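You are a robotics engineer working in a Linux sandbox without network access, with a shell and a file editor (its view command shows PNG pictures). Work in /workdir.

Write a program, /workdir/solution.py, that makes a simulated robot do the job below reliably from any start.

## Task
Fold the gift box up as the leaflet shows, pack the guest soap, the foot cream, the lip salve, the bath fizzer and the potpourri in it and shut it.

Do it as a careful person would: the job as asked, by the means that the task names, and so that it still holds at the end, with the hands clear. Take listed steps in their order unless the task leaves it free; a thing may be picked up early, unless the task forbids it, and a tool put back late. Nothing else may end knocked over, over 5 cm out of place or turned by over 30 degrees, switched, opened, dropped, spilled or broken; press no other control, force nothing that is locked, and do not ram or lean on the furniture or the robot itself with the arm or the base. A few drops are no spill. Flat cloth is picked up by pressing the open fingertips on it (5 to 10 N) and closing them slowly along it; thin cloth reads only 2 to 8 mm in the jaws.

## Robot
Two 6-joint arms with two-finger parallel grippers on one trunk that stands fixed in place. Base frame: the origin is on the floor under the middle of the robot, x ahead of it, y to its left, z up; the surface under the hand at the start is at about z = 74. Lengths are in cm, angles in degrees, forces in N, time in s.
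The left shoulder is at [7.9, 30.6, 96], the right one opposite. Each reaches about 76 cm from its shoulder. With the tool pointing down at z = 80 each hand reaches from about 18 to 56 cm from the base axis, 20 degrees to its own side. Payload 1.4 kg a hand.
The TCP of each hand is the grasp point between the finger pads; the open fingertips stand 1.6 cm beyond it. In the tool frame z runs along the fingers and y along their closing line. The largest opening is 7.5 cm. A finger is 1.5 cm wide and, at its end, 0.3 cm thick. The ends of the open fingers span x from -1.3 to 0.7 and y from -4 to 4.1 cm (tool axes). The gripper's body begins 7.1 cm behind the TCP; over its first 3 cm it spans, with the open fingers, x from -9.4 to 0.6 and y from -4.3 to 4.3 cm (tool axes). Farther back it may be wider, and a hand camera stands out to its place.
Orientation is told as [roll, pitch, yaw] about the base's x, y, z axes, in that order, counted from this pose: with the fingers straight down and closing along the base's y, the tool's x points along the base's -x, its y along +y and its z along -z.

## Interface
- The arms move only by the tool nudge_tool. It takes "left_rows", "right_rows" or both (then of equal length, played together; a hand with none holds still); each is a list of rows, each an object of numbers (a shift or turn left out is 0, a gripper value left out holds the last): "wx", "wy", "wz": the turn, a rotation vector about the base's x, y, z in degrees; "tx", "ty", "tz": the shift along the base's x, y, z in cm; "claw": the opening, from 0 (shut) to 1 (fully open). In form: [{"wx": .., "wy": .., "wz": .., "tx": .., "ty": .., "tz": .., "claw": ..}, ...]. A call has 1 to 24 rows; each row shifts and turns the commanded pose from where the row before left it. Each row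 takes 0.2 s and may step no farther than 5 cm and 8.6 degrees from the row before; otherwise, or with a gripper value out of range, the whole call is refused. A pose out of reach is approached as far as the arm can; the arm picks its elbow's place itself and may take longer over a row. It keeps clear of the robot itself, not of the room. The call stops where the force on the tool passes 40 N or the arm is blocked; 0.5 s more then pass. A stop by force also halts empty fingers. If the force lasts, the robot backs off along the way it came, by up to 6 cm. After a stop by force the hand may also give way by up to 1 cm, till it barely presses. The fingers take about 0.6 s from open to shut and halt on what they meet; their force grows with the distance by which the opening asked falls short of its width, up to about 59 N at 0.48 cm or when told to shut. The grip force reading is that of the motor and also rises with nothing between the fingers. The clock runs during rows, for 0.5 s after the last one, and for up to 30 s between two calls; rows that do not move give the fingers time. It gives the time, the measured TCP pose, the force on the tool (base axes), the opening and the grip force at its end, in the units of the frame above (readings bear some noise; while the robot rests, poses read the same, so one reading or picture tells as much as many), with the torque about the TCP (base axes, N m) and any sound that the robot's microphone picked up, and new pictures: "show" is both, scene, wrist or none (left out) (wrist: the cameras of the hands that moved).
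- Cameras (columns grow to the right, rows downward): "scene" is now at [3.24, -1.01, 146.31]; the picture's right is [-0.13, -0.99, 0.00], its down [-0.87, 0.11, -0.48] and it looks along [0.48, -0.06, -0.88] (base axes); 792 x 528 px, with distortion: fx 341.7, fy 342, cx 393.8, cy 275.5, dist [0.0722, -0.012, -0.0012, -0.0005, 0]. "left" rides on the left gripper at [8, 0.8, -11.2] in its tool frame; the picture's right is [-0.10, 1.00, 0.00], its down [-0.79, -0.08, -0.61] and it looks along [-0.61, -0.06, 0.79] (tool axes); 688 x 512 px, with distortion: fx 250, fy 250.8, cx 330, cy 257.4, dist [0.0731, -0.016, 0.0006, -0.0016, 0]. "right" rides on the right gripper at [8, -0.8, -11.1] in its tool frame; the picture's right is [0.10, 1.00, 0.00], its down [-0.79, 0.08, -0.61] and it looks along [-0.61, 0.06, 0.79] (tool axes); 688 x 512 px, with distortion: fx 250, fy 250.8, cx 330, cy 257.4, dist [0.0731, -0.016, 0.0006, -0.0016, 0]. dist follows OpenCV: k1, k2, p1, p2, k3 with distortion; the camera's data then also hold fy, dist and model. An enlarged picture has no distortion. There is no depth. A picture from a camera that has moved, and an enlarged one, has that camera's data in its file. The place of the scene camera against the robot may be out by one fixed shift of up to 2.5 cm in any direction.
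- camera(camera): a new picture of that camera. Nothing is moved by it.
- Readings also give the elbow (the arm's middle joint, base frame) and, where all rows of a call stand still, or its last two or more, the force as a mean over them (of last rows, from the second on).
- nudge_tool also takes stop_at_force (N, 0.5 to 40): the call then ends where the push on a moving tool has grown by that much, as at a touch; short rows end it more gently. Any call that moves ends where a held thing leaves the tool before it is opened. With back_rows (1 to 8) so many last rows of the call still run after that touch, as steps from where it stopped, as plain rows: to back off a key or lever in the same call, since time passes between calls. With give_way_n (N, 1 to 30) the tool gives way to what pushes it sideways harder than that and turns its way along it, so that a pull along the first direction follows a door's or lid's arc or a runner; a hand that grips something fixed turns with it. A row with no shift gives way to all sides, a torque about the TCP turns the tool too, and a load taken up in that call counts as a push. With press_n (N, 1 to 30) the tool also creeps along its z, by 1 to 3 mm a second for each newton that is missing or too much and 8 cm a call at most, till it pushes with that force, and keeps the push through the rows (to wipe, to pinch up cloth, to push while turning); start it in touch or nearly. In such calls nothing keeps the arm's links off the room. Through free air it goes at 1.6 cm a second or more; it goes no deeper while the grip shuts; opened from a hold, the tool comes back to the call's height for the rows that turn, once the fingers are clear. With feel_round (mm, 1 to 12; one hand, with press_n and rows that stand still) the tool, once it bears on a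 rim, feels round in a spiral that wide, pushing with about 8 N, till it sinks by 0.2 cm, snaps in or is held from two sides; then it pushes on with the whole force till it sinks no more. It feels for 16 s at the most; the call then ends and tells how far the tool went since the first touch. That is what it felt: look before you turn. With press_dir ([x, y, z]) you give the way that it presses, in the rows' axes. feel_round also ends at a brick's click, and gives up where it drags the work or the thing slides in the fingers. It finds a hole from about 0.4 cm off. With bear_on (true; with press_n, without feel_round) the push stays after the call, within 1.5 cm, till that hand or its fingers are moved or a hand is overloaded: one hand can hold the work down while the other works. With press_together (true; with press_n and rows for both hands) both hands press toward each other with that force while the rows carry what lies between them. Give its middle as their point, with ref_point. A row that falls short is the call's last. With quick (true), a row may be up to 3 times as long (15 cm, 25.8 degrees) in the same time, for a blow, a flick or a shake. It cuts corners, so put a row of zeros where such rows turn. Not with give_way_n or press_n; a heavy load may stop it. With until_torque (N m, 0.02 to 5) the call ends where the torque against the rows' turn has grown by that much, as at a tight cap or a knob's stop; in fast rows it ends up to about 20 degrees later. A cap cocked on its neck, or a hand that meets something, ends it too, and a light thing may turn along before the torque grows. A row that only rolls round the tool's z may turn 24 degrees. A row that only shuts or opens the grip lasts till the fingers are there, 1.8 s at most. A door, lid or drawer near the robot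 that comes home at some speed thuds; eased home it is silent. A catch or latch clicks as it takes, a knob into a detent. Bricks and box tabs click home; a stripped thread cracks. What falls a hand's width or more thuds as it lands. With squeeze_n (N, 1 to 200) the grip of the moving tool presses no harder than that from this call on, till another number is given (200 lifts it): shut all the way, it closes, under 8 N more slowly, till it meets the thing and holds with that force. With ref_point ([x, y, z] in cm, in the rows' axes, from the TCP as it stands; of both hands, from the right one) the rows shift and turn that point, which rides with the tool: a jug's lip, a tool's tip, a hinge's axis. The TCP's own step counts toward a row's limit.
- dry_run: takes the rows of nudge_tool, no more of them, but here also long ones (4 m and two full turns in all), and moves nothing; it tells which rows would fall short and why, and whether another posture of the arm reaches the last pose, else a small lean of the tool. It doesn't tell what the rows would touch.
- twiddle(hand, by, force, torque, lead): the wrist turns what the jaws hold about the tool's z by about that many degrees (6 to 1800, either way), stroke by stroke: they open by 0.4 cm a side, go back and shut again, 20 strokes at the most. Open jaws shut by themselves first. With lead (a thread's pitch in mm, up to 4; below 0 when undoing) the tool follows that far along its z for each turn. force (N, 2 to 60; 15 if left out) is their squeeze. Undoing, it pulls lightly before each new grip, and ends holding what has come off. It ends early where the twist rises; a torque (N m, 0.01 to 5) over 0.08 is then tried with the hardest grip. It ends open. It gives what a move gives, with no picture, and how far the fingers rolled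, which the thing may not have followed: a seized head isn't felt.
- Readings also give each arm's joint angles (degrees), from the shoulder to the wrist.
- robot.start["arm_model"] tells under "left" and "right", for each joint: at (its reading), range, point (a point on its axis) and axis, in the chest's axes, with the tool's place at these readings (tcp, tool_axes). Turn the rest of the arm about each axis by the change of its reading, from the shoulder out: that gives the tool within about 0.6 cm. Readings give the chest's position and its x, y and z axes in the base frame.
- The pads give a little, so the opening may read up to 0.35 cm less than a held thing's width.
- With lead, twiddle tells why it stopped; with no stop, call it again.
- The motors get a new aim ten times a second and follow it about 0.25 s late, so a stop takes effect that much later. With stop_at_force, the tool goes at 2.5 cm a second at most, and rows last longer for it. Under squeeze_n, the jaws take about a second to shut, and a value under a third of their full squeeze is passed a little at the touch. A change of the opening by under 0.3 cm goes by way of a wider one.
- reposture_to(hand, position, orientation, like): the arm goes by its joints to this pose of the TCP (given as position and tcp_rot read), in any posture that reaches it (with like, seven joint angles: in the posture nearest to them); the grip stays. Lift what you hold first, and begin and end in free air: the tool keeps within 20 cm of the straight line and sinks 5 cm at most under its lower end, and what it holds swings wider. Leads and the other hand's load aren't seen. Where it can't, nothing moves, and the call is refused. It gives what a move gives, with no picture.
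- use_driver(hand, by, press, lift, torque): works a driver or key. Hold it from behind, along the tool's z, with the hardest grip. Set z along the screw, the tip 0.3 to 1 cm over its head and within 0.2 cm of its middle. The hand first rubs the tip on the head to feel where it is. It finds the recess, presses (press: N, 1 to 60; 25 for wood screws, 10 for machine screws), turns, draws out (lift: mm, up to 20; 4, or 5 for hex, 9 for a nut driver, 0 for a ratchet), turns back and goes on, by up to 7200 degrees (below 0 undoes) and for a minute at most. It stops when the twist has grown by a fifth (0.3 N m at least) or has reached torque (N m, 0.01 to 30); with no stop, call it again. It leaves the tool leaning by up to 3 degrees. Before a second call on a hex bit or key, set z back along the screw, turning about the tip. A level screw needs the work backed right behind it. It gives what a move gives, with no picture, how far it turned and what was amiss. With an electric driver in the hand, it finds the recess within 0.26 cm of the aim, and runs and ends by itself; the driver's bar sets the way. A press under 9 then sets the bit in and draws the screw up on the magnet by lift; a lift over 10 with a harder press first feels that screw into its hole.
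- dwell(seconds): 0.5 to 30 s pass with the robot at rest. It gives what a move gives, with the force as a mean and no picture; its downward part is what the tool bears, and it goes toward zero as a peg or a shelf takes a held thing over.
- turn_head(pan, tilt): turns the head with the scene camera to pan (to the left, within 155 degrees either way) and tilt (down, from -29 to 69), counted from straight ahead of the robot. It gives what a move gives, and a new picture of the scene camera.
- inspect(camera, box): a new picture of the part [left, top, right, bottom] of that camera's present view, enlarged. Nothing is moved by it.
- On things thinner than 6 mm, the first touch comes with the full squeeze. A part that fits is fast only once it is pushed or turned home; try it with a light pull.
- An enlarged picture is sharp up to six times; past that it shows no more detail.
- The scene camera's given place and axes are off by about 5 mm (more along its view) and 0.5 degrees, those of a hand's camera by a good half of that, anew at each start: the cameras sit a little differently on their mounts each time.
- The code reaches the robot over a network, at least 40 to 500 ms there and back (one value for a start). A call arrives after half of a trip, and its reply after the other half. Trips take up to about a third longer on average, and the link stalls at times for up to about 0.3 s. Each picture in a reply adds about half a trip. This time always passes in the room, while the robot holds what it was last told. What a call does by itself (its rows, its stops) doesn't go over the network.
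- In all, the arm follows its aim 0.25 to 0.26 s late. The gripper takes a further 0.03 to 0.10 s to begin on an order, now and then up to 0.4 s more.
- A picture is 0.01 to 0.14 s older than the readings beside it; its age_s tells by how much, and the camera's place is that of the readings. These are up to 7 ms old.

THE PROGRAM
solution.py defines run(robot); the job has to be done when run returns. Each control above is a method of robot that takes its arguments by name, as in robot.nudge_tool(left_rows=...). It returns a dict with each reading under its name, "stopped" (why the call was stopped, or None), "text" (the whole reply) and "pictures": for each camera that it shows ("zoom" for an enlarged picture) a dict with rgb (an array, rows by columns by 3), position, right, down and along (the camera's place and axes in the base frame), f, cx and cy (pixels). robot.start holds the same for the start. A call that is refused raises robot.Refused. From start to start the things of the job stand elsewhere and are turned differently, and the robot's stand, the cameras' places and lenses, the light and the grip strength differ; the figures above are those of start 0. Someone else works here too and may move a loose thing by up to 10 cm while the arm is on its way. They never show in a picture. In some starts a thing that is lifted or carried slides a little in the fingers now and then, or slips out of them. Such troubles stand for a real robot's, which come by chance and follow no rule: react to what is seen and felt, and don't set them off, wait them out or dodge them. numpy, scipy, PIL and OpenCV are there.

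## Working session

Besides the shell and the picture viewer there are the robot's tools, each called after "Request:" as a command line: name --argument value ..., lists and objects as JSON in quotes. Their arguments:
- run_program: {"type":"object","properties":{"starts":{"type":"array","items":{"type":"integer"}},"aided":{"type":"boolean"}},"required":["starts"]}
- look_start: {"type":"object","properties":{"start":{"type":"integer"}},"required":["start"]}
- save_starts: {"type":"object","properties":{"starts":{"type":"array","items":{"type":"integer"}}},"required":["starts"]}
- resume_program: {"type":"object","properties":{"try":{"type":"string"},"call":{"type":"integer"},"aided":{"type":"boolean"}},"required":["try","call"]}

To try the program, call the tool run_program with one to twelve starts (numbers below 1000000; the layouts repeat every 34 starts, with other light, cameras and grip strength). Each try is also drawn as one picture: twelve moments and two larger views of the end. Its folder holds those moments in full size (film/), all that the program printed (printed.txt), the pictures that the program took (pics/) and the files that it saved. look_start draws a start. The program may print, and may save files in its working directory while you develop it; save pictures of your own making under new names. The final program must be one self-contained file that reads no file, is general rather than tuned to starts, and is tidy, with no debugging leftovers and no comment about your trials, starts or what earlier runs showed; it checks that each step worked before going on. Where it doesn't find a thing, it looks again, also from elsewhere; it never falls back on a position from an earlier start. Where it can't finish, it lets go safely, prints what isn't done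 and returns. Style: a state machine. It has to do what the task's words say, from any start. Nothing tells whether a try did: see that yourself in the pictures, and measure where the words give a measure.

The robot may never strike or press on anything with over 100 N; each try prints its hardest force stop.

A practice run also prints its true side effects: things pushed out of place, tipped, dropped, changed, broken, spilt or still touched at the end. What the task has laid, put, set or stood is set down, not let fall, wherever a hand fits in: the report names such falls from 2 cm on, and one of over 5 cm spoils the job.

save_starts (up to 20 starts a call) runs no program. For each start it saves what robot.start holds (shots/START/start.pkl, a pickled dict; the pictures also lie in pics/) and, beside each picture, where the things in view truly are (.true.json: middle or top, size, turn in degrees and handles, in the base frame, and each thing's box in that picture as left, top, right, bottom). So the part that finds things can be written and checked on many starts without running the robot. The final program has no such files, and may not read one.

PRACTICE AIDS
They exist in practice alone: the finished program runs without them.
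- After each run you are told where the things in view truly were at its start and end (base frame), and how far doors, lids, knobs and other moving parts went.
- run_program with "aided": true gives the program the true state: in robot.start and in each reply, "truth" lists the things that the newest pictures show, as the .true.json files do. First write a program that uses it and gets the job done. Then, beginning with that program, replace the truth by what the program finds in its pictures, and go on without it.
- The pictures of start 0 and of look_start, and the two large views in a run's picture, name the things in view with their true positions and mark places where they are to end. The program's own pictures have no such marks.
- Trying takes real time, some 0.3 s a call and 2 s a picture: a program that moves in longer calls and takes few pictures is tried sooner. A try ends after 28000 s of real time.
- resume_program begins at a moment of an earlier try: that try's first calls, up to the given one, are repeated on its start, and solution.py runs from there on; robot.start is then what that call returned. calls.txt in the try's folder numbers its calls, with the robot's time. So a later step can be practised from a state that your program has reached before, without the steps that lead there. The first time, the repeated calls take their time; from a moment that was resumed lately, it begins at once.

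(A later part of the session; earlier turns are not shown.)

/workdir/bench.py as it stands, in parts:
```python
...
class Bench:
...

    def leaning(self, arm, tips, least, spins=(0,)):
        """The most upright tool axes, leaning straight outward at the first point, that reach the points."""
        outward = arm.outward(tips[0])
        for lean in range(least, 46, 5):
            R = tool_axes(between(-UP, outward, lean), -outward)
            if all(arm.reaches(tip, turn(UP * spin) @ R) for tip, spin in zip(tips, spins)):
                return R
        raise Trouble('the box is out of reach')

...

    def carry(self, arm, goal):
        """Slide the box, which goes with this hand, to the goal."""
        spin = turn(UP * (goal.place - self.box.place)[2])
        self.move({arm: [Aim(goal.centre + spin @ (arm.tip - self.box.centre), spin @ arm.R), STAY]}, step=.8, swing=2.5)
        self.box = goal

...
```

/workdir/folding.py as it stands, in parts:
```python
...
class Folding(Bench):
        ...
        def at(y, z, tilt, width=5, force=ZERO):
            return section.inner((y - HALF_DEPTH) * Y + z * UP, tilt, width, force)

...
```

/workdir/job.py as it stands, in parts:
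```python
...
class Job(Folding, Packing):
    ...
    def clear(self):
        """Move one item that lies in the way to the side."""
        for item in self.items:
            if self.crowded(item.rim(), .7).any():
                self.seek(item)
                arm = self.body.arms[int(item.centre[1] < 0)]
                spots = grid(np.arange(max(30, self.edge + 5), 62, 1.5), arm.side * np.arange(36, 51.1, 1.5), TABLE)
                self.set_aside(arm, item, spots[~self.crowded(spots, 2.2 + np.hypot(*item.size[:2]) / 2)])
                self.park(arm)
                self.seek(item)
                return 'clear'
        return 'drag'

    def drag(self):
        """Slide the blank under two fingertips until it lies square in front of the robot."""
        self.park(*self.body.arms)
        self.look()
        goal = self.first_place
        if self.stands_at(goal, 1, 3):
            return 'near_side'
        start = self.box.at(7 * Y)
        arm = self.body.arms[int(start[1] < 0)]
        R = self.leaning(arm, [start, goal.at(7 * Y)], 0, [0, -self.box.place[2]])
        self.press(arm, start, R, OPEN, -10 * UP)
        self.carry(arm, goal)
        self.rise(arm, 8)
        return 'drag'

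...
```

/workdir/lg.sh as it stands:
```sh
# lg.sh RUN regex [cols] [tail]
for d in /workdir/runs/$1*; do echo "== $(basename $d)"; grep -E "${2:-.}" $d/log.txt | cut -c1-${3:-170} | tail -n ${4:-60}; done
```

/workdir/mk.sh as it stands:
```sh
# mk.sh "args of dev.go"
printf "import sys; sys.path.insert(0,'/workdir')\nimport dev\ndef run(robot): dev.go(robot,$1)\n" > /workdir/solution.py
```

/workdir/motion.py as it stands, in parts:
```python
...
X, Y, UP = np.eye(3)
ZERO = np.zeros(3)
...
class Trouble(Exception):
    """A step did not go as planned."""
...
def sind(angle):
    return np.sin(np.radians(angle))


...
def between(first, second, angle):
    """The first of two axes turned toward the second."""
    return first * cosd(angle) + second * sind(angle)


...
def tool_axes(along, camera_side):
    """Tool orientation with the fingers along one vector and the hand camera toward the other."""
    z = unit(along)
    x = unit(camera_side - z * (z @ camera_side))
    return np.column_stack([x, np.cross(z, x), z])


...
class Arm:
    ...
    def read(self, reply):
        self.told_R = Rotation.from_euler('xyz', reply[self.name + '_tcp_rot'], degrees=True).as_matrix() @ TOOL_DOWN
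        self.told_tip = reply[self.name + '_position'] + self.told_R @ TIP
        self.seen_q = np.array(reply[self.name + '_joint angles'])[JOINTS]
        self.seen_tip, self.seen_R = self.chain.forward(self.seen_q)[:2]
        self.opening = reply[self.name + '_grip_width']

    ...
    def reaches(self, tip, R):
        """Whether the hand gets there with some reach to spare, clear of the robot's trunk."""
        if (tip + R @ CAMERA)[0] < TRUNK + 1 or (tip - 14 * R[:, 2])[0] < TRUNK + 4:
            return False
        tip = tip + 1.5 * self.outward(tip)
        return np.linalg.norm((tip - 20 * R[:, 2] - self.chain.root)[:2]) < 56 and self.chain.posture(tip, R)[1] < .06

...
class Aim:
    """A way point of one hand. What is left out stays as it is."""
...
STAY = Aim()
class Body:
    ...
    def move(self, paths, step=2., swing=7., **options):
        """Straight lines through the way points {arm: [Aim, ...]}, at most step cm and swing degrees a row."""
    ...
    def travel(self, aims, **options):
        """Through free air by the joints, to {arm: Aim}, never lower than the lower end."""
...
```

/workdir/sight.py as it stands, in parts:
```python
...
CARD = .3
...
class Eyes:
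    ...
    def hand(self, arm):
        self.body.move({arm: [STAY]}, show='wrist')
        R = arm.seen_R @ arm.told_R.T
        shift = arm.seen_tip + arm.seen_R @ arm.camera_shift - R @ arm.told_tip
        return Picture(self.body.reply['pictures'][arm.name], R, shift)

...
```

```bash
cd /workdir; sh lg.sh 050 '===|CAL|tips|PRINT|LOOK|MEAS|!!|Error|REFUS' 170 50
```

```text
== 050_start0
=== survey call 0 t 0
=== calibrate call 4 t 5 edge 22.5
[5] LOOK [42.4 -15. -21.4] err [-0.4 -0.6 0.6] share 0.92
tips True [0.24, -0.11, 0.27]
[24] LOOK [42.4 -15. -21.4] err [-0.4 -0.6 0.6] share 0.90
CAL left True 8 rms [0.07, 0.05, 0.09, 0.19, 0.23, 0.2] shift [-0.8 -1.3 -0.]
[25] LOOK [42.4 -15. -21.4] err [-0.4 -0.6 0.6] share 0.90
tips True [0.25, 0.01, -0.29]
[44] LOOK [42.4 -15. -21.4] err [-0.4 -0.6 0.6] share 0.90
CAL right True 8 rms [0.04, 0.14, 0.06, 0.15, 0.25, 0.19] shift [-0.3 -0.1 -0.]
=== clear call 44 t 67
=== clear call 60 t 93
=== clear call 76 t 116
=== drag call 76 t 116
[78] LOOK [42.4 -15. -21.4] err [-0.4 -0.6 0.6] share 0.90
=== drag call 83 t 132
[86] LOOK [37.6 -4.5 -19.1] err [-0.6 -0.7 0.9] share 0.92
=== drag call 91 t 148
[93] LOOK [37.9 -2. -17.] err [-0.5 -0.7 1.] share 0.94
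=== drag call 98 t 162
[100] LOOK [37.8 -1.2 -16.4] err [-0.5 -0.7 0.6] share 0.94
=== drag call 105 t 176
[107] LOOK [37.7 -1.1 -16.2] err [-0.6 -0.8 0.8] share 0.92
=== drag call 112 t 189
[114] LOOK [37.7 -0.9 -16.1] err [-0.5 -0.7 0.9] share 0.93
=== drag call 119 t 203
[121] LOOK [37.6 -0.7 -15.9] err [-0.6 -0.7 0.1] share 0.93
=== drag call 126 t 217
[128] LOOK [37.6 -0.7 -15.7] err [-0.6 -0.8 0.3] share 0.93
=== drag call 133 t 230
[135] LOOK [37.6 -0.6 -15.5] err [-0.5 -0.8 0.5] share 0.93
=== drag call 140 t 244
[142] LOOK [37.5 -0.5 -15.5] err [-0.6 -0.7 0.5] share 0.93
=== drag call 147 t 257
=== END drag call 147 t 257 Ns=0 Fs=0 Nfe=-0 Ffe=-0 Nbe=0 Fbe=0 fw=0 top=0 in=-0 bw=0 lid=-0 Nw=0 Fw=0 flap=0
== 050_start4
=== survey call 0 t 0
=== calibrate call 4 t 7 edge 27.5
[5] LOOK [49.8 -8.2 -23.8] err [-0.3 -0.4 0.2] share 0.87
tips True [-0.06, 0.24, 0.17]
[24] LOOK [49.8 -8.2 -23.8] err [-0.3 -0.4 0.2] share 0.88
CAL left True 8 rms [0.06, 0.1, 0.09, 0.2, 0.17, 0.22] shift [-0.5 -0.4 -0.1]
[25] LOOK [49.8 -8.2 -23.8] err [-0.3 -0.4 0.2] share 0.87
tips True [0.02, -0.02, 0.24]
[44] LOOK [49.8 -8.2 -23.8] err [-0.3 -0.4 0.2] share 0.87
CAL right True 8 rms [0.07, 0.12, 0.09, 0.17, 0.22, 0.16] shift [0.1 -0.1 0.2]
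=== clear call 44 t 76
=== clear call 60 t 103
=== clear call 76 t 130
=== drag call 76 t 130
[78] LOOK [49.8 -8.2 -23.8] err [-0.3 -0.4 0.2] share 0.87
=== drag call 83 t 148
[85] LOOK [39.6 -2. -19.2] err [-0.3 -0.4 1.8] share 0.47
=== drag call 90 t 164
[92] LOOK [38.1 -1.1 -18.1] err [-0.4 -0.5 0.9] share 0.53
=== drag call 97 t 179
[99] LOOK [37.9 -1. -18.2] err [-0.4 -0.6 0.8] share 0.88
=== drag call 104 t 194
[106] LOOK [37.8 -0.9 -17.6] err [-0.3 -0.6 0.4] share 0.89
=== drag call 111 t 209
[113] LOOK [37.7 -0.8 -17.2] err [-0.4 -0.5 0.8] share 0.89
=== drag call 118 t 223
[120] LOOK [37.7 -0.7 -16.5] err [-0.4 -0.5 0.5] share 0.89
=== drag call 125 t 238
[127] LOOK [37.5 -0.6 -16.2] err [-0.4 -0.5 0.8] share 0.88
=== drag call 132 t 252
[134] LOOK [37.5 -0.5 -15.6] err [-0.4 -0.5 0.4] share 0.88
=== drag call 139 t 267
[141] LOOK [37.5 -0.5 -14.9] err [-0.4 -0.6 1.1] share 0.88
=== drag call 146 t 282
=== END drag call 146 t 282 Ns=0 Fs=0 Nfe=-0 Ffe=-0 Nbe=0 Fbe=0 fw=-0 top=0 in=0 bw=-0 lid=0 Nw=0 Fw=0 flap=0
== 050_start6
=== survey call 0 t 0
=== calibrate call 4 t 6 edge 32.25
[5] LOOK [50.4 -1. 16.4] err [-0.3 -0.7 0.4] share 0.90
tips True [0.12, 0.22, 0.29]
[24] LOOK [50.4 -1. 16.4] err [-0.3 -0.7 0.4] share 0.89
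CAL left True 8 rms [0.06, 0.07, 0.12, 0.27, 0.33, 0.22] shift [-0.2 -1. -0.]
[25] LOOK [50.4 -1. 16.4] err [-0.3 -0.7 0.4] share 0.90
tips True [0.27, 0.28, 0.04]
[44] LOOK [50.4 -1. 16.4] err [-0.3 -0.7 0.4] share 0.89
CAL right True 8 rms [0.07, 0.13, 0.12, 0.16, 0.25, 0.13] shift [-0.4 -0.9 0.1]
=== clear call 44 t 67
=== clear call 60 t 90
=== clear call 74 t 112
=== clear call 90 t 138
=== drag call 90 t 138
[92] LOOK [50.4 -1. 16.4] err [-0.3 -0.7 0.4] share 0.90
=== drag call 97 t 151
[99] LOOK [47.1 -0.4 14.6] err [-0.3 -0.6 -0.4] share 0.89
=== drag call 104 t 164
[106] LOOK [46.8 -0.4 14.1] err [-0.3 -0.7 0.1] share 0.90
=== drag call 111 t 178
[113] LOOK [46.5 -0.3 13.7] err [-0.3 -0.7 -0.3] share 0.91
=== drag call 118 t 192
[120] LOOK [46.3 -0.3 13.3] err [-0.4 -0.7 0.3] share 0.90
=== drag call 125 t 205
[127] LOOK [46.1 -0.3 12.7] err [-0.3 -0.7 -0.3] share 0.89
=== drag call 132 t 219
[134] LOOK [45.9 -0.2 12.4] err [-0.3 -0.6 0.4] share 0.90
=== drag call 139 t 232
[141] LOOK [45.8 -0.2 12.] err [-0.3 -0.7 0.] share 0.91
=== drag call 146 t 246
[148] LOOK [45.6 -0.2 11.5] err [-0.3 -0.7 0.5] share 0.91
=== drag call 153 t 259
[155] LOOK [45.5 -0.2 11.1] err [-0.3 -0.7 0.1] share 0.91
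=== drag call 160 t 273
=== END drag call 160 t 273 Ns=0 Fs=0 Nfe=-0 Ffe=-0 Nbe=0 Fbe=0 fw=0 top=-0 in=-0 bw=0 lid=-0 Nw=0 Fw=0 flap=-0
== 050_start7
=== survey call 0 t 0
=== calibrate call 4 t 6 edge 20.0
[5] LOOK [36.7 12.3 20.] err [0. 0.1 -0.] share 0.87
tips True [0.5, 0.18, -0.14]
[24] LOOK [36.8 12.3 20.] err [0.1 0.1 -0.] share 0.87
CAL left True 8 rms [0.05, 0.12, 0.08, 0.19, 0.16, 0.18] shift [-0.1 -0.6 0.1]
[25] LOOK [36.8 12.3 20.] err [0.1 0.1 -0.] share 0.87
tips True [-0.0, 0.09, 0.1]
[44] LOOK [36.8 12.3 20.] err [0.1 0.1 -0.] share 0.87
CAL right True 8 rms [0.1, 0.1, 0.06, 0.27, 0.19, 0.16] shift [0.4 -0.8 -0.]
=== clear call 44 t 70
=== clear call 60 t 94
=== clear call 76 t 118
=== drag call 76 t 118
[78] LOOK [36.8 12.3 20.] err [0.1 0.1 -0.] share 0.87
=== drag call 83 t 133
[85] LOOK [34.4 4.4 16.2] err [-0. 0.2 0.2] share 0.93
=== drag call 90 t 149
[92] LOOK [35.2 1.7 14.1] err [0.1 0.3 0.1] share 0.87
=== drag call 97 t 162
[99] LOOK [35.2 1.2 13.5] err [0. 0.2 0.5] share 0.88
=== drag call 104 t 176
[106] LOOK [35.2 1.1 13.3] err [0. 0.2 0.3] share 0.91
=== drag call 111 t 190
[113] LOOK [35.2 1. 13.2] err [-0. 0.2 0.2] share 0.90
=== drag call 118 t 203
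[120] LOOK [35.2 0.9 13.] err [0. 0.3 0.] share 0.91
=== drag call 125 t 217
[127] LOOK [35.2 0.7 12.8] err [0. 0.2 -0.2] share 0.89
=== drag call 132 t 231
[134] LOOK [35.2 0.7 12.7] err [0. 0.3 -0.3] share 0.89
=== drag call 139 t 244
[141] LOOK [35.3 0.6 12.4] err [0.1 0.2 0.4] share 0.89
=== drag call 146 t 258
=== END drag call 146 t 258 Ns=0 Fs=0 Nfe=-0 Ffe=-0 Nbe=0 Fbe=0 fw=-0 top=0 in=-0 bw=0 lid=-0 Nw=0 Fw=0 flap=0
```

```bash
cd /workdir; sed -n '/=== clear call 44/,/=== drag call 91/p' runs/050_start0/log.txt | cut -c1-170; grep -h "FIND.*hand" runs/050*/log.txt; grep -h -A4 "=== drag" runs/050_start6/log.txt | head -12 | cut -c1-170; grep -h carry runs/050_start[467]/log.txt | awk 'NR%10==1'
```

```text
=== clear call 44 t 67
[45] FIND ourri scene [27.7 10.7] err [-0.5 -0.7] 0
PLAN potpourri left across 270 lean 0 head 286 -> [30. 48.] box[-34.5 54.1] 30 cpu 0.0
[47] hand:284 l[-23.2 18.3 8.] e[-0.1 -0.3 0.] F[-1 0 1] w7.51
[47] FIND ourri hand [27.5 10.4] err [-0.7 -1.] 1
[48] transfer:125 l[27.3 10.2 3.] e[-0.2 -0.2 0.2] F[0 1 3] w7.51
[49] transfer:126 l[27.2 10.3 0.2] e[-0.3 -0.1 -0.2] F[0 1 1] w4.97 ourri[27.9 11.3 75.]17
[50] transfer:129 l[27.5 10. 2.4] e[0. -0.4 0.] F[3 -3 -3] w4.97 ourri[28.2 11.1 77.2]17
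[52] fly:152 l[30.1 48. 2.4] e[0.1 0. 0.] F[-5 -3 0] w4.97 ourri[31.1 48.7 76.9]119
[54] hand:284 l[-34.5 54.3 2.4] e[0.1 0.1 0.1] F[-2 -4 0] w4.97
[54] FIND ourri hand [30.1 48.2] err [-1. -0.5] 4
[55] transfer:137 l[30.1 48.2 1.9] e[0.1 0.2 0.] F[0 0 2] w4.97 ourri[31.1 48.8 76.4]119
[56] transfer:138 l[30. 48.1 0.5] e[0. 0.1 0.1] F[0 0 4] w4.97 ourri[30.9 48.6 75.]119
[57] transfer:139 l[30.2 48.2 3.3] e[0.2 0.2 -0.] F[0 1 -1] w6.05
[60] FIND ourri scene [30. 47.5] err [-0.9 -1.1] 0
=== clear call 60 t 93
[61] FIND izzer scene [48.1 36.2] err [-0.9 -0.8]
PLAN bath fizzer left across 0 lean 0 head 15 -> [48. 48.] box[-17.8 60.7] 30 cpu 0.1
[63] hand:284 l[-13.4 49.6 8.2] e[-0. -0.2 0.2] F[-7 -4 -1] w7.45
[63] FIND izzer hand [48.5 36.4] err [-0.5 -0.6]
[64] transfer:125 l[48.6 36.4 3.1] e[0.1 -0. 0.2] F[-5 -1 1] w7.45
[65] transfer:126 l[48.2 36.3 0.3] e[-0.2 -0.1 -0.] F[-2 0 2] w4.67
[66] transfer:129 l[48.2 36.3 1.8] e[-0.2 -0.1 -0.5] F[-1 0 -4] w4.67 izzer[49. 36.9 76.5]44t1
[68] fly:152 l[47.9 47.9 2.8] e[-0.1 -0.1 0.4] F[-12 -5 0] w4.67 izzer[48.7 48.4 77.3]59
[70] hand:284 l[-17.8 60.8 2.6] e[-0.1 0.1 0.3] F[-6 -7 0] w4.67
[70] FIND izzer hand [48.3 48.3] err [-0.5 -0.2]
[71] transfer:137 l[47.3 47.8 1.2] e[-0.4 -0. -0.6] F[8 4 -2] w4.67 izzer[48.2 48.2 75.8]59t1
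[72] transfer:138 l[47.6 48. 0.5] e[-0.1 0.2 0.1] F[-7 -3 1] w4.67 izzer[48.5 48.3 75.]59
[73] transfer:139 l[47.4 47.8 3.1] e[-0.3 -0. -0.3] F[2 0 -3] w5.78
[76] FIND izzer scene [47.4 47.4] err [-1.1 -0.9]
=== clear call 76 t 116
=== drag call 76 t 116
[78] LOOK [42.4 -15. -21.4] err [-0.4 -0.6 0.6] share 0.90
[79] press:75 r[-0. 7.1 8.5] e[-0. 0.1 0.1] F[-6 -7 0] w7.51
[80] press:76 r[-0.2 7.1 1.6] e[-0.2 0.1 0.1] F[-2 -3 2] w7.51
[81] press:77 r[-0.3 7. 0.5] e[-0.3 0. -0.] F[3 3 12] w7.51
[82] carry:87 r[-9.3 17. 0.6] e[1.4 -2.4 0.2] r[-4 -1 0] F[1 -9 12] w7.45 box[38.5 -4.6 -19.]
[83] rise:58 r[-0.3 6.9 7.8] e[-0.3 -0.1 -0.2] F[3 2 -2] w7.51 box[38.2 -3.8 -20.]
=== drag call 83 t 132
[86] LOOK [37.6 -4.5 -19.1] err [-0.6 -0.7 0.9] share 0.92
[87] press:75 l[0. 6.9 8.3] e[0. -0.1 -0.] F[-2 1 1] w7.48
[88] press:76 l[-0.2 6.7 1.4] e[-0.2 -0.3 0.1] F[0 0 1] w7.48
[89] press:77 l[-0.4 6.8 0.3] e[-0.4 -0.2 -0.] F[-3 2 11] w7.45
[90] carry:87 l[0.1 9.7 0.6] e[2.1 -1.7 0.3] r[-3 -5 -1] F[5 -4 8] w7.42 box[38.6 -1.7 -18.]
[91] rise:58 l[-0.3 7. 7.8] e[-0.3 0. -0.2] F[3 -3 -3] w7.48 box[38.4 -1.3 -18.]
=== drag call 91 t 148
[47] FIND ourri hand [27.5 10.4] err [-0.7 -1.] 1
[54] FIND ourri hand [30.1 48.2] err [-1. -0.5] 4
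[63] FIND izzer hand [48.5 36.4] err [-0.5 -0.6]
[70] FIND izzer hand [48.3 48.3] err [-0.5 -0.2]
[47] FIND ourri hand [36.7 19.5] err [-0.5 -0.7] 2
[54] FIND ourri hand [37.3 48.2] err [-0.6 -0.4] 2
[63] FIND izzer hand [33.5 12.5] err [-0.4 -0.7]
[70] FIND izzer hand [46.2 48.3] err [-0.4 -0.2]
[47] FIND ourri hand [40.6 41.2] err [-0.1 -0.8] 2
[54] FIND ourri hand [40.8 48.] err [-0. -0.6] -86
[63] FIND izzer hand [56. 42.9] err [0.2 -0.7]
[68] FIND izzer hand [53.5 47.9] err [0.1 -0.5]
[77] FIND cream hand [36.2 -19.9] err [-0.4 -0.5] -1
[84] FIND cream hand [37.6 -35.9] err [-0.2 -0.3] 0
[47] FIND soap hand [29. -29.9] err [0. 0.4] 0
[54] FIND soap hand [30.1 -48.1] err [0.3 0.2] 2
[63] FIND cream hand [38.4 -39.] err [0.2 0.5] 0
[70] FIND cream hand [40.9 -48.1] err [0.5 0.2] 0
=== drag call 90 t 138
[92] LOOK [50.4 -1. 16.4] err [-0.3 -0.7 0.4] share 0.90
[93] press:75 l[-0. 6.7 8.7] e[-0. -0.3 0.3] F[-9 10 -1] w7.44
[94] press:76 l[-0.1 6.7 1.6] e[-0.1 -0.3 0.2] F[-1 2 2] w7.44
[95] press:77 l[-0.2 6.8 0.3] e[-0.2 -0.2 -0.1] F[5 -6 11] w7.44
--
=== drag call 97 t 151
[99] LOOK [47.1 -0.4 14.6] err [-0.3 -0.6 -0.4] share 0.89
[100] press:75 l[-0. 6.8 8.6] e[-0. -0.2 0.3] F[-5 4 -1] w7.44
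[101] press:76 l[-0.1 6.7 1.6] e[-0.1 -0.3 0.3] F[2 -1 2] w7.44
[102] press:77 l[-0.1 6.8 0.2] e[-0.1 -0.2 -0.1] F[-4 5 12] w7.44
--
[82] carry:87 r[-14.5 9.7 1.] e[2.4 0.6 0.5] r[2 -4 -2] F[6 2 9] w7.42 box[40.5 -1.9 -21.]
[96] carry:87 l[-3. 7.7 0.5] e[2. -2.1 0.2] r[-5 -4 0] F[5 -5 6] w7.44 box[48. 0. 15.]
[82] carry:87 l[-5.7 15.2 0.5] e[0.7 -3.1 0.1] r[6 0 0] F[0 -10 11] w7.42 box[34.6 5.2 16.]
```

```bash
cd /workdir; python3 - <<'E'
s=open('bench.py').read()
a=s.index("    def leaning(");b=s.index("    def carry(")
s=s[:a]+'''    def pressing(self, arm, point, least):
        """Shut fingers on the flat card, leaning away from the shoulder by as little more as it takes to reach."""
        outward = arm.outward(point)
        for lean in range(least, 46, 5):
            R = tool_axes(between(-UP, outward, lean), -outward)
            if arm.reaches(point, R):
                return point + UP * (CARD + .9 * sind(lean)), R
        raise Trouble('the box is out of reach')

    def press(self, poses, force):
        """Set the fingertips down at {arm: (tip, R)} and bear on them."""
        self.travel({arm: Aim(tip + 8 * UP, R, 0) for arm, (tip, R) in poses.items()}, squeeze_n=200)
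        self.move({arm: [Aim(tip + UP)] for arm, (tip, _) in poses.items()})
        self.move({arm: [Aim(tip), Aim(force=force)] for arm, (tip, _) in poses.items()}, step=.4)

    def hold(self, arm, x, y, lean, brace=ZERO):
        """Hold the box down."""
        self.press({arm: self.pressing(arm, self.box.at([x, y, 0]), lean)}, self.box.axes @ brace - 15 * UP)

    def slide(self, goal):
        """Slide the card to the goal under a fingertip of each hand."""
        points = {self.fore: -11.5 * Y, self.aft: 21 * Y}
        self.press({arm: self.pressing(arm, self.box.at(point), 5) for arm, point in points.items()}, -7 * UP)
        paths = {}
        for arm, point in points.items():
            tip, R = self.pressing(arm, goal.at(point), 5)
            pull = 2.4 * (tip - arm.tip) / max(.5, np.linalg.norm(tip - arm.tip)) * [1, 1, 0]
            paths[arm] = [Aim(force=pull - 7 * UP), Aim(tip, R), STAY, Aim(force=-6 * UP), Aim(force=ZERO)]
        self.move(paths, step=1)
        self.move({arm: [Aim(arm.tip + 9 * UP)] for arm in points})
        self.box = goal

'''+s[b:]
open('bench.py','w').write(s)
s=open('job.py').read()
a=s.index("        start = self.box.at(7 * Y)");b=s.index("        return 'drag'\n\n    def near_side")
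s=s[:a]+"        self.slide(goal)\n"+s[b:]
open('job.py','w').write(s)
E
python3 mock.py q | cut -c1-100 | grep -v "{}"; ls runs/050*/state*drag0*; sh mk.sh "resume=('050','drag0'),limit=300"
```

```text
6 done t=181 {'roll_side:74 deg': 6}
15 done t=181 {'roll_side:74 deg': 7}
19 done t=162 {'roll_side:74 deg': 4}
runs/050_start0/state_076_drag0.pkl
runs/050_start4/state_076_drag0.pkl
runs/050_start6/state_090_drag0.pkl
runs/050_start7/state_076_drag0.pkl
```

Request:
resume_program --try "050_start0" --call 76 --aided true

```text
start 0: the program ran to its end; ended at 283 s after 77 calls; force stops 0; side effects: none; picture: runs/051_start0/film.png
truly, at the start (base frame, cm): gift box middle [42.8, -14.4, 74.1], turned -22.0 degrees; guest soap middle [36.8, -38.8, 75.0], turned -4.0 degrees; gift box inside top [42.8, -14.3, 74.3], turned -22.0 degrees; foot cream middle [54.9, -48.8, 75.0], turned -142.0 degrees; lip salve middle [57.5, -39.0, 74.8], turned -171.0 degrees; bath fizzer middle [49.0, 37.0, 75.0], turned 44.0 degrees; potpourri middle [28.2, 11.4, 75.0], turned 17.0 degrees; gift box inner wall middle [36.2, -30.6, 74.1], turned to 0.0 degrees (shut 90.0, open 0.0); gift box wall top middle [37.3, -28.0, 74.1], turned to -0.0 degrees (shut 90.0, open 0.0); gift box front wall middle [38.4, -25.3, 74.1], turned to -0.0 degrees (shut 90.0, open 0.0); gift box left front ear middle [28.0, -21.1, 74.1], turned to -0.0 degrees (shut 90.0, open 0.0); gift box right front ear middle [48.7, -29.5, 74.1], turned to -0.0 degrees (shut 90.0, open 0.0); gift box left side middle [32.4, -10.2, 74.1], turned to 0.0 degrees (shut 90.0, open 0.0); gift box right side middle [53.2, -18.6, 74.1], turned to 0.0 degrees (shut 90.0, open 0.0);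 gift box left lid wing middle [42.0, 11.0, 74.1], turned to 0.0 degrees (shut 90.0, open 0.0); gift box back wall middle [47.1, -3.5, 74.1], turned to -0.0 degrees (shut 90.0, open 0.0)
truly, at the end (base frame, cm): gift box middle [40.1, 0.0, 74.1], turned -2.0 degrees; guest soap middle [36.8, -38.8, 75.0], turned -4.0 degrees; gift box inside top [40.1, 0.2, 74.3], turned -2.0 degrees; foot cream middle [54.9, -48.8, 75.0], turned -142.0 degrees; lip salve middle [57.5, -39.0, 74.8], turned -171.0 degrees; bath fizzer middle [48.5, 48.3, 75.0], turned 59.0 degrees; potpourri middle [30.9, 48.6, 75.0], turned 119.0 degrees; gift box lid flap middle [41.4, 33.7, 74.2], turned to 0.3 degrees (shut 90.0, open 0.0); gift box left lid wing middle [30.8, 23.7, 74.2], turned to 0.2 degrees (shut 90.0, open 0.0); gift box lid middle [41.0, 22.9, 74.2], turned to -0.1 degrees (shut 90.0, open 0.0); gift box inner wall middle [39.4, -17.4, 74.2], turned to -0.0 degrees (shut 90.0, open 0.0); gift box wall top middle [39.5, -14.6, 74.2], turned to 0.3 degrees (shut 90.0, open 0.0); gift box left front ear middle [28.4, -11.3, 74.2], turned to 0.1 degrees (shut 90.0, open 0.0); gift box right lid wing middle [51.2, 22.9, 74.2], turned to 0.1 degrees (shut 90.0, open 0.0); gift box left back ear middle [29.3, 12.1, 74.2], turned to 0.0 degrees (shut 90.0, open 0.0); gift box front wall middle [39.6, -11.7, 74.2], turned to 0.0 degrees (shut 90.0, open 0.0)
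truly, parts that move: gift box inner wall turns from 90 (shut) to 0 (open) degrees: 0 at the start, 0 to 0 on the way, -0 at the end; gift box wall top turns from 90 (shut) to 0 (open) degrees: -0 at the start, -0 to 0.4 on the way, 0.3 at the end; gift box front wall turns from 90 (shut) to 0 (open) degrees: -0 at the start, -0 to -0 on the way, 0 at the end; gift box left front ear turns from 90 (shut) to 0 (open) degrees: -0 at the start, -0 to 0.1 on the way, 0.1 at the end; gift box right front ear turns from 90 (shut) to 0 (open) degrees: -0 at the start, -0 to -0 on the way, 0 at the end; gift box left side turns from 90 (shut) to 0 (open) degrees: 0 at the start, 0 to 0.1 on the way, 0.1 at the end; gift box right side turns from 90 (shut) to 0 (open) degrees: 0 at the start, 0 to 0 on the way, 0 at the end; gift box left lid wing turns from 90 (shut) to 0 (open) degrees: 0 at the start, 0 to 0.2 on the way, 0.2 at the end
near_side: row 13 (row 13: the arm would meet the other arm; short by 2.7 cm and 4.0 degrees)
near_side: row 13 (row 13: the arm would meet the other arm; short by 3.4 cm and 6.0 degrees)
near_side: row 13 (row 13: the arm would meet the other arm; short by 3.3 cm and 6.0 degrees)
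near_side: row 13 (row 13: the arm would meet the other arm; short by 3.1 cm and 5.0 degrees)
near_side: row 13 (row 13: the arm would meet the other arm; short by 3.4 cm and 6.0 degrees)
near_side: row 13 (row 13: the arm would meet the other arm; short by 3.4 cm and 6.0 degrees)
```

Request:
resume_program --try "050_start6" --call 90 --aided true

```text
start 6: the program ran to its end; ended at 265 s after 70 calls; force stops 0; side effects: none; picture: runs/052_start6/film.png
truly, at the start (base frame, cm): gift box middle [50.7, -0.3, 74.1], turned 16.0 degrees; guest soap middle [69.4, -25.2, 75.0], turned -111.0 degrees; gift box inside top [50.7, -0.2, 74.3], turned 16.0 degrees; foot cream middle [36.6, -19.4, 75.0], turned -83.0 degrees; lip salve middle [43.1, -41.4, 74.8], turned 164.0 degrees; bath fizzer middle [55.8, 43.6, 75.0], turned -50.0 degrees; potpourri middle [40.7, 42.0, 75.0], turned 59.0 degrees; gift box left front ear middle [43.3, -14.8, 74.1], turned to -0.0 degrees (shut 90.0, open 0.0); gift box left side middle [39.9, -3.5, 74.1], turned to 0.0 degrees (shut 90.0, open 0.0); gift box front wall middle [54.0, -11.6, 74.1], turned to -0.0 degrees (shut 90.0, open 0.0); gift box wall top middle [54.8, -14.4, 74.1], turned to -0.0 degrees (shut 90.0, open 0.0); gift box inner wall middle [55.6, -17.1, 74.1], turned to 0.0 degrees (shut 90.0, open 0.0); gift box lid flap middle [41.2, 32.0, 74.1], turned to 0.0 degrees (shut 90.0, open 0.0); gift box left back ear middle [36.7, 7.7, 74.1], turned to 0.0 degrees (shut 90.0, open 0.0); gift box right front ear middle [64.8, -8.4, 74.1], turned to -0.0 degrees (shut 90.0, open 0.0); gift box back wall middle [47.4, 10.9, 74.1], turned to -0.0 degrees (shut 90.0, open 0.0)
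truly, at the end (base frame, cm): gift box middle [43.9, 0.5, 74.2], turned 3.0 degrees; guest soap middle [69.4, -25.2, 75.0], turned -111.0 degrees; gift box inside top [43.9, 0.7, 74.3], turned 3.0 degrees; foot cream middle [37.4, -35.8, 75.0], turned -149.0 degrees; bath fizzer middle [53.5, 48.5, 75.0], turned -34.0 degrees; potpourri middle [40.3, 48.5, 75.0], turned 28.0 degrees; gift box front wall middle [44.5, -11.2, 74.2], turned to -0.0 degrees (shut 90.0, open 0.0); gift box lid middle [42.7, 23.4, 74.1], turned to 0.0 degrees (shut 90.0, open 0.0); gift box wall top middle [44.6, -14.1, 74.2], turned to 0.4 degrees (shut 90.0, open 0.0); gift box inner wall middle [44.8, -16.9, 74.2], turned to -0.0 degrees (shut 90.0, open 0.0); gift box left front ear middle [33.3, -11.8, 74.2], turned to 0.1 degrees (shut 90.0, open 0.0); gift box back wall middle [43.3, 12.3, 74.2], turned to -0.0 degrees (shut 90.0, open 0.0); gift box left lid wing middle [32.5, 23.3, 74.2], turned to 0.1 degrees (shut 90.0, open 0.0); gift box right lid wing middle [52.9, 24.3, 74.2], turned to 0.1 degrees (shut 90.0, open 0.0); gift box lid flap middle [42.2, 34.2, 74.2], turned to 0.1 degrees (shut 90.0, open 0.0); gift box right front ear middle [55.7, -10.6, 74.2], turned to 0.1 degrees (shut 90.0, open 0.0)
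truly, parts that move: gift box left front ear turns from 90 (shut) to 0 (open) degrees: -0 at the start, -0 to 0.1 on the way, 0.1 at the end; gift box left side turns from 90 (shut) to 0 (open) degrees: 0 at the start, 0 to 0 on the way, 0 at the end; gift box front wall turns from 90 (shut) to 0 (open) degrees: -0 at the start, -0 to -0 on the way, -0 at the end; gift box wall top turns from 90 (shut) to 0 (open) degrees: -0 at the start, -0 to 0.4 on the way, 0.4 at the end; gift box inner wall turns from 90 (shut) to 0 (open) degrees: 0 at the start, 0 to 0 on the way, -0 at the end; gift box lid flap turns from 90 (shut) to 0 (open) degrees: 0 at the start, 0 to 0.1 on the way, 0.1 at the end; gift box left back ear turns from 90 (shut) to 0 (open) degrees: 0 at the start, 0 to 0 on the way, 0 at the end; gift box right front ear turns from 90 (shut) to 0 (open) degrees: -0 at the start, -0 to 0.1 on the way, 0.1 at the end
```

```bash
cd /workdir; ls runs | tail -2; for d in $(ls -d runs/* | tail -2); do grep -v "press:" $d/log.txt | head -48 | cut -c1-170; done
```

```text
051_start0
052_start6
=== drag call 76 t 0
[77] park:61 l[29.2 37.8 23.8] e[0.2 -0.2 -0.2] F[3 1 1] w5.78 r[29.1 -38.1 24.] e[0.1 -0.1 0.] F[-5 2 -3] w7.51 box[42.8 -14.4 -22.]
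[78] LOOK [42.4 -15. -21.4] err [-0.4 -0.6 0.6] share 0.90
[82] slide:91 l[-15.3 32.2 0.4] F[5 -1 2] w0.00 r[-4. 1.6 0.5] F[0 -1 5] w0.00 box[40.6 -1.4 -5.]
[83] slide:91 l[-15.6 32.4 0.5] e[0.2 -0.1 0.1] F[7 0 -2] w0.00 r[-4.1 1.8 0.5] e[-0.2 -0.4 0.1] F[-3 -6 2] w0.00
[84] slide:92 l[-16. 32.3 9.3] e[-0.2 -0.2 -0.1] F[-1 -1 -3] w0.00 r[-4. 2.1 9.2] e[-0.1 -0.1 -0.1] F[-1 -2 -3] w0.00
=== drag call 84 t 133
[86] LOOK [40. -2.1 -4.4] err [-0.6 -0.7 0.6] share 0.93
[90] slide:91 l[-2.1 22.7 0.4] e[0.2 -0.3 0.1] F[7 -2 -2] w0.00 r[-0.2 -9.8 0.5] e[-0.3 -0.4 0.2] F[-4 -5 1] w0.00 box[40.1 0. -2.]
[91] slide:92 l[-2.5 23. 9.5] e[-0.2 0. 0.1] F[0 -1 -2] w0.00 r[0.1 -9.6 9.2] e[-0.1 -0.1 -0.2] F[2 0 -3] w0.00
=== drag call 91 t 146
[93] LOOK [39.6 -0.7 -1.8] err [-0.5 -0.7 0.2] share 0.93
=== near_side call 93 t 148
[94] LOOK [39.6 -0.7 -1.8] err [-0.5 -0.7 0.2] share 0.93
[98] catch:43 r[-10. -4.2 7.8] e[1.6 -1.6 1.3] r[1 0 -4] F[-3 -4 1] w7.48 !!{'right hand out of reach, approached as far as the arm can': 'row 13 (row 13: the arm would m
PRINT near_side: row 13 (row 13: the arm would meet the other arm; short by 2.7 cm and 4.0 degrees)
[99] release:109 r[-10. -4.1 7.8] e[0.5 -0.3 -4.9] F[-2 -4 0] w7.48 !!{'right hand out of reach, approached as far as the arm can': 'row 5 (row 5: the arm would meet the 
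[100] release:109 l[9.8 5.7 5.2] e[-0.1 -0.1 -0.1] F[8 -4 -1] w2.00
=== near_side call 103 t 171
[104] LOOK [39.6 -0.7 -1.8] err [-0.5 -0.7 0.2] share 0.94
[108] catch:43 r[-9.3 -4.5 8.] e[2.3 -2. 1.5] r[0 0 -5] F[-1 -3 0] w7.48 !!{'right hand out of reach, approached as far as the arm can': 'row 13 (row 13: the arm would me
PRINT near_side: row 13 (row 13: the arm would meet the other arm; short by 3.4 cm and 6.0 degrees)
[109] release:109 r[-9.3 -4.5 8.1] e[0.5 -0.4 -4.9] F[-3 -4 0] w7.48 !!{'right hand out of reach, approached as far as the arm can': 'row 5 (row 5: the arm would meet the
[110] release:109 l[9.8 5.6 5.2] e[-0.2 -0.1 -0.1] F[7 -3 -1] w2.00
=== near_side call 113 t 193
[114] LOOK [39.5 -0.7 -1.8] err [-0.6 -0.7 0.2] share 0.93
[118] catch:43 r[-9.6 -4.6 7.9] e[2. -2.1 1.4] r[0 0 -5] F[-3 -4 0] w7.48 !!{'right hand out of reach, approached as far as the arm can': 'row 13 (row 13: the arm would m
PRINT near_side: row 13 (row 13: the arm would meet the other arm; short by 3.3 cm and 6.0 degrees)
[119] release:109 r[-9.6 -4.6 7.9] e[0.5 -0.4 -5.] F[-3 -4 0] w7.48 !!{'right hand out of reach, approached as far as the arm can': 'row 5 (row 5: the arm would meet the 
[120] release:109 l[10. 5.6 5.3] e[0. -0.2 0.] F[10 -4 -1] w2.00
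=== near_side call 123 t 216
[124] LOOK [39.5 -0.7 -1.8] err [-0.6 -0.7 0.2] share 0.93
[128] catch:43 r[-9.3 -4.4 7.7] e[2.3 -1.8 1.2] r[0 0 -5] F[-3 -5 0] w7.48 !!{'right hand out of reach, approached as far as the arm can': 'row 13 (row 13: the arm would 
PRINT near_side: row 13 (row 13: the arm would meet the other arm; short by 3.1 cm and 5.0 degrees)
[129] release:109 r[-9.1 -4.2 7.7] e[0.7 -0.2 -5.] F[0 -3 0] w7.48 !!{'right hand out of reach, approached as far as the arm can': 'row 5 (row 5: the arm would meet the o
[130] release:109 l[9.7 5.3 5.4] e[-0.3 -0.5 0.1] F[6 -3 -1] w2.00
=== near_side call 133 t 238
[134] LOOK [39.5 -0.7 -1.8] err [-0.6 -0.7 0.2] share 0.94
[138] catch:43 r[-9.6 -4.3 8.1] e[2. -1.8 1.6] r[0 0 -5] F[0 0 0] w7.48 !!{'right hand out of reach, approached as far as the arm can': 'row 13 (row 13: the arm would mee
PRINT near_side: row 13 (row 13: the arm would meet the other arm; short by 3.4 cm and 6.0 degrees)
[139] release:109 r[-9.5 -4.3 8.1] e[0.6 -0.4 -4.9] F[-2 -4 -1] w7.48 !!{'right hand out of reach, approached as far as the arm can': 'row 5 (row 5: the arm would meet th
[140] release:109 l[9.6 5.6 5.2] e[-0.4 -0.1 -0.1] F[10 -6 -2] w2.00
=== near_side call 143 t 261
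[144] LOOK [39.5 -0.7 -1.7] err [-0.6 -0.7 0.3] share 0.93
[148] catch:43 r[-9.6 -4.6 7.9] e[2. -2.1 1.4] r[0 0 -5] F[-2 -3 1] w7.48 !!{'right hand out of reach, approached as far as the arm can': 'row 13 (row 13: the arm would m
PRINT near_side: row 13 (row 13: the arm would meet the other arm; short by 3.4 cm and 6.0 degrees)
[149] release:109 r[-9.4 -4.5 8.] e[0.6 -0.3 -4.9] F[-3 -3 0] w7.48 !!{'right hand out of reach, approached as far as the arm can': 'row 5 (row 5: the arm would meet the 
[150] release:109 l[9.8 5.4 5.3] e[-0.2 -0.3 0.] F[8 -3 -1] w2.00
=== drag call 90 t 0
[91] park:61 l[28.8 37.8 23.9] e[-0.2 -0.2 -0.1] F[2 2 1] w5.76 r[29.1 -38. 24.] e[0.1 -0. -0.] F[0 0 -3] w4.08 box[50.7 -0.3 16.]
[92] LOOK [50.4 -1. 16.4] err [-0.3 -0.7 0.4] share 0.89
[96] slide:91 l[-1.4 22.9 0.5] e[-0.3 -0.3 0.1] F[3 -3 0] w0.00 r[-8.7 -8. 0.7] e[1.5 -0.1 0.3] r[0 -3 0] F[3 -1 1] w0.00 box[46.5 0.2 10.]
[97] slide:92 l[-1.2 23.1 9.3] e[-0.2 -0.1 -0.1] F[-3 1 -3] w0.00 r[-10.3 -8.2 9.2] e[-0. -0.2 -0.2] F[3 1 -2] w0.00
=== drag call 97 t 151
[99] LOOK [46.1 -0.5 9.8] err [-0.4 -0.7 -0.2] share 0.90
[103] slide:91 l[0.1 21.5 0.4] e[-0.2 -0.2 0.1] F[-4 0 3] w0.00 r[-4.2 -10.2 0.8] e[1. 0.1 0.4] F[3 1 0] w0.00 box[45.4 0.4 7.]
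[104] slide:92 l[0.2 21.5 9.2] e[-0.1 -0.2 -0.2] F[0 0 -2] w0.00 r[-5.1 -10.5 9.2] e[0.1 -0.2 -0.2] F[-3 -1 -2] w0.00
=== drag call 104 t 165
[106] LOOK [45.1 -0.3 7.2] err [-0.3 -0.7 0.2] share 0.90
[110] slide:91 l[0.3 21.3 0.5] e[-0. -0.1 0.1] F[-5 2 1] w0.00 r[-2.6 -10.8 0.7] e[1.1 0. 0.3] F[0 -1 -1] w0.00 box[44.7 0.5 5.]
[111] slide:92 l[0.2 21.3 9.2] e[-0.1 -0. -0.2] F[0 -1 -2] w0.00 r[-3.7 -11. 9.2] e[0.1 -0.2 -0.1] F[-3 -2 -3] w0.00
=== drag call 111 t 178
[113] LOOK [44.3 -0.1 5.] err [-0.4 -0.6 -0.] share 0.89
[117] slide:91 l[0.2 21.1 0.5] e[-0.1 -0. 0.1] F[-4 2 0] w0.00 r[-1.6 -11.2 0.8] e[1. -0. 0.4] F[1 -2 1] w0.00 box[44.4 0.5 4.]
[118] slide:92 l[0.3 21. 9.2] e[0. -0.2 -0.2] F[-2 0 -3] w0.00 r[-2.6 -11.4 9.3] e[-0.1 -0.2 -0.1] F[0 -1 -2] w0.00
=== drag call 118 t 190
[120] LOOK [44. -0.1 4.2] err [-0.4 -0.6 0.2] share 0.90
[124] slide:91 l[0.3 21. 0.4] e[-0. -0.2 0.1] F[-7 2 3] w0.00 r[-1.2 -11.3 0.8] e[0.9 -0.1 0.4] F[5 1 0] w0.00 box[44.1 0.5 4.]
[125] slide:92 l[0.2 21.1 9.3] e[-0.1 -0.1 -0.1] F[-1 0 -3] w0.00 r[-2.1 -11.5 9.3] e[-0. -0.2 -0.1] F[0 0 -3] w0.00
=== drag call 125 t 203
[127] LOOK [43.8 -0.1 3.5] err [-0.3 -0.6 -0.5] share 0.89
[131] slide:91 l[0.4 20.9 0.5] e[0.1 -0.2 0.1] F[2 0 1] w0.00 r[-0.7 -11.4 0.8] e[1. -0.1 0.4] F[4 2 -1] w0.00 box[44. 0.5 3.]
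[132] slide:92 l[0.3 21.1 9.2] e[-0.1 -0.1 -0.2] F[0 0 -3] w0.00 r[-1.8 -11.5 9.3] e[-0.1 -0.1 -0.1] F[-1 0 -3] w0.00
=== drag call 132 t 215
[134] LOOK [43.6 -0.1 3.2] err [-0.4 -0.6 0.2] share 0.89
[138] slide:91 l[0.1 21. 0.5] e[-0.2 -0.1 0.1] F[-5 1 2] w0.00 r[-0.9 -11.3 0.7] e[0.6 0. 0.3] F[2 1 0] w0.00 box[43.9 0.5 3.]
[139] slide:92 l[0.3 21. 9.1] e[-0. -0.1 -0.3] F[0 -1 -2] w0.00 r[-1.6 -11.5 9.3] e[-0.1 -0.2 -0.1] F[-1 0 -4] w0.00
=== drag call 139 t 228
[141] LOOK [43.6 -0.1 3.1] err [-0.3 -0.6 0.1] share 0.90
[145] slide:91 l[0.1 21.1 0.4] e[-0.3 -0. 0.] F[-5 2 2] w0.00 r[-0.8 -11.4 0.8] e[0.6 -0.1 0.4] F[4 1 0] w0.00
[146] slide:92 l[0.2 21.1 9.2] e[-0.1 -0. -0.2] F[0 0 -3] w0.00 r[-1.5 -11.7 9.3] e[-0. -0.3 -0.1] F[-4 -2 -2] w0.00
=== drag call 146 t 240
[148] LOOK [43.6 -0.1 3.1] err [-0.3 -0.6 0.1] share 0.90
[152] slide:91 l[0.1 21. 0.5] e[-0.2 -0.1 0.1] F[-4 1 2] w0.00 r[-1.1 -11.4 0.8] e[0.4 -0. 0.4] F[6 3 -2] w0.00
[153] slide:92 l[0.2 21. 9.1] e[-0.1 -0.1 -0.2] F[-1 0 -2] w0.00 r[-1.6 -11.6 9.3] e[-0.1 -0.2 -0.1] F[-1 0 -2] w0.00
=== drag call 153 t 253
[155] LOOK [43.6 -0.1 3.] err [-0.3 -0.6 0.] share 0.88
[159] slide:91 l[-0. 21. 0.4] e[-0.3 -0.1 0.] F[-5 1 2] w0.00 r[-0.5 -11.5 0.8] e[0.9 -0.1 0.4] F[1 -1 -2] w0.00
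[160] slide:92 l[0.1 21. 9.1] e[-0.2 -0.1 -0.3] F[-1 -1 -3] w0.00 r[-1.6 -11.7 9.3] e[-0.2 -0.3 -0.1] F[1 0 -3] w0.00
=== drag call 160 t 265
=== END drag call 160 t 265 Nfe=0 Ffe=0 Nbe=0 fw=-0 top=0 in=-0 bw=-0 lid=0 Nw=0 Fw=0 flap=0
```

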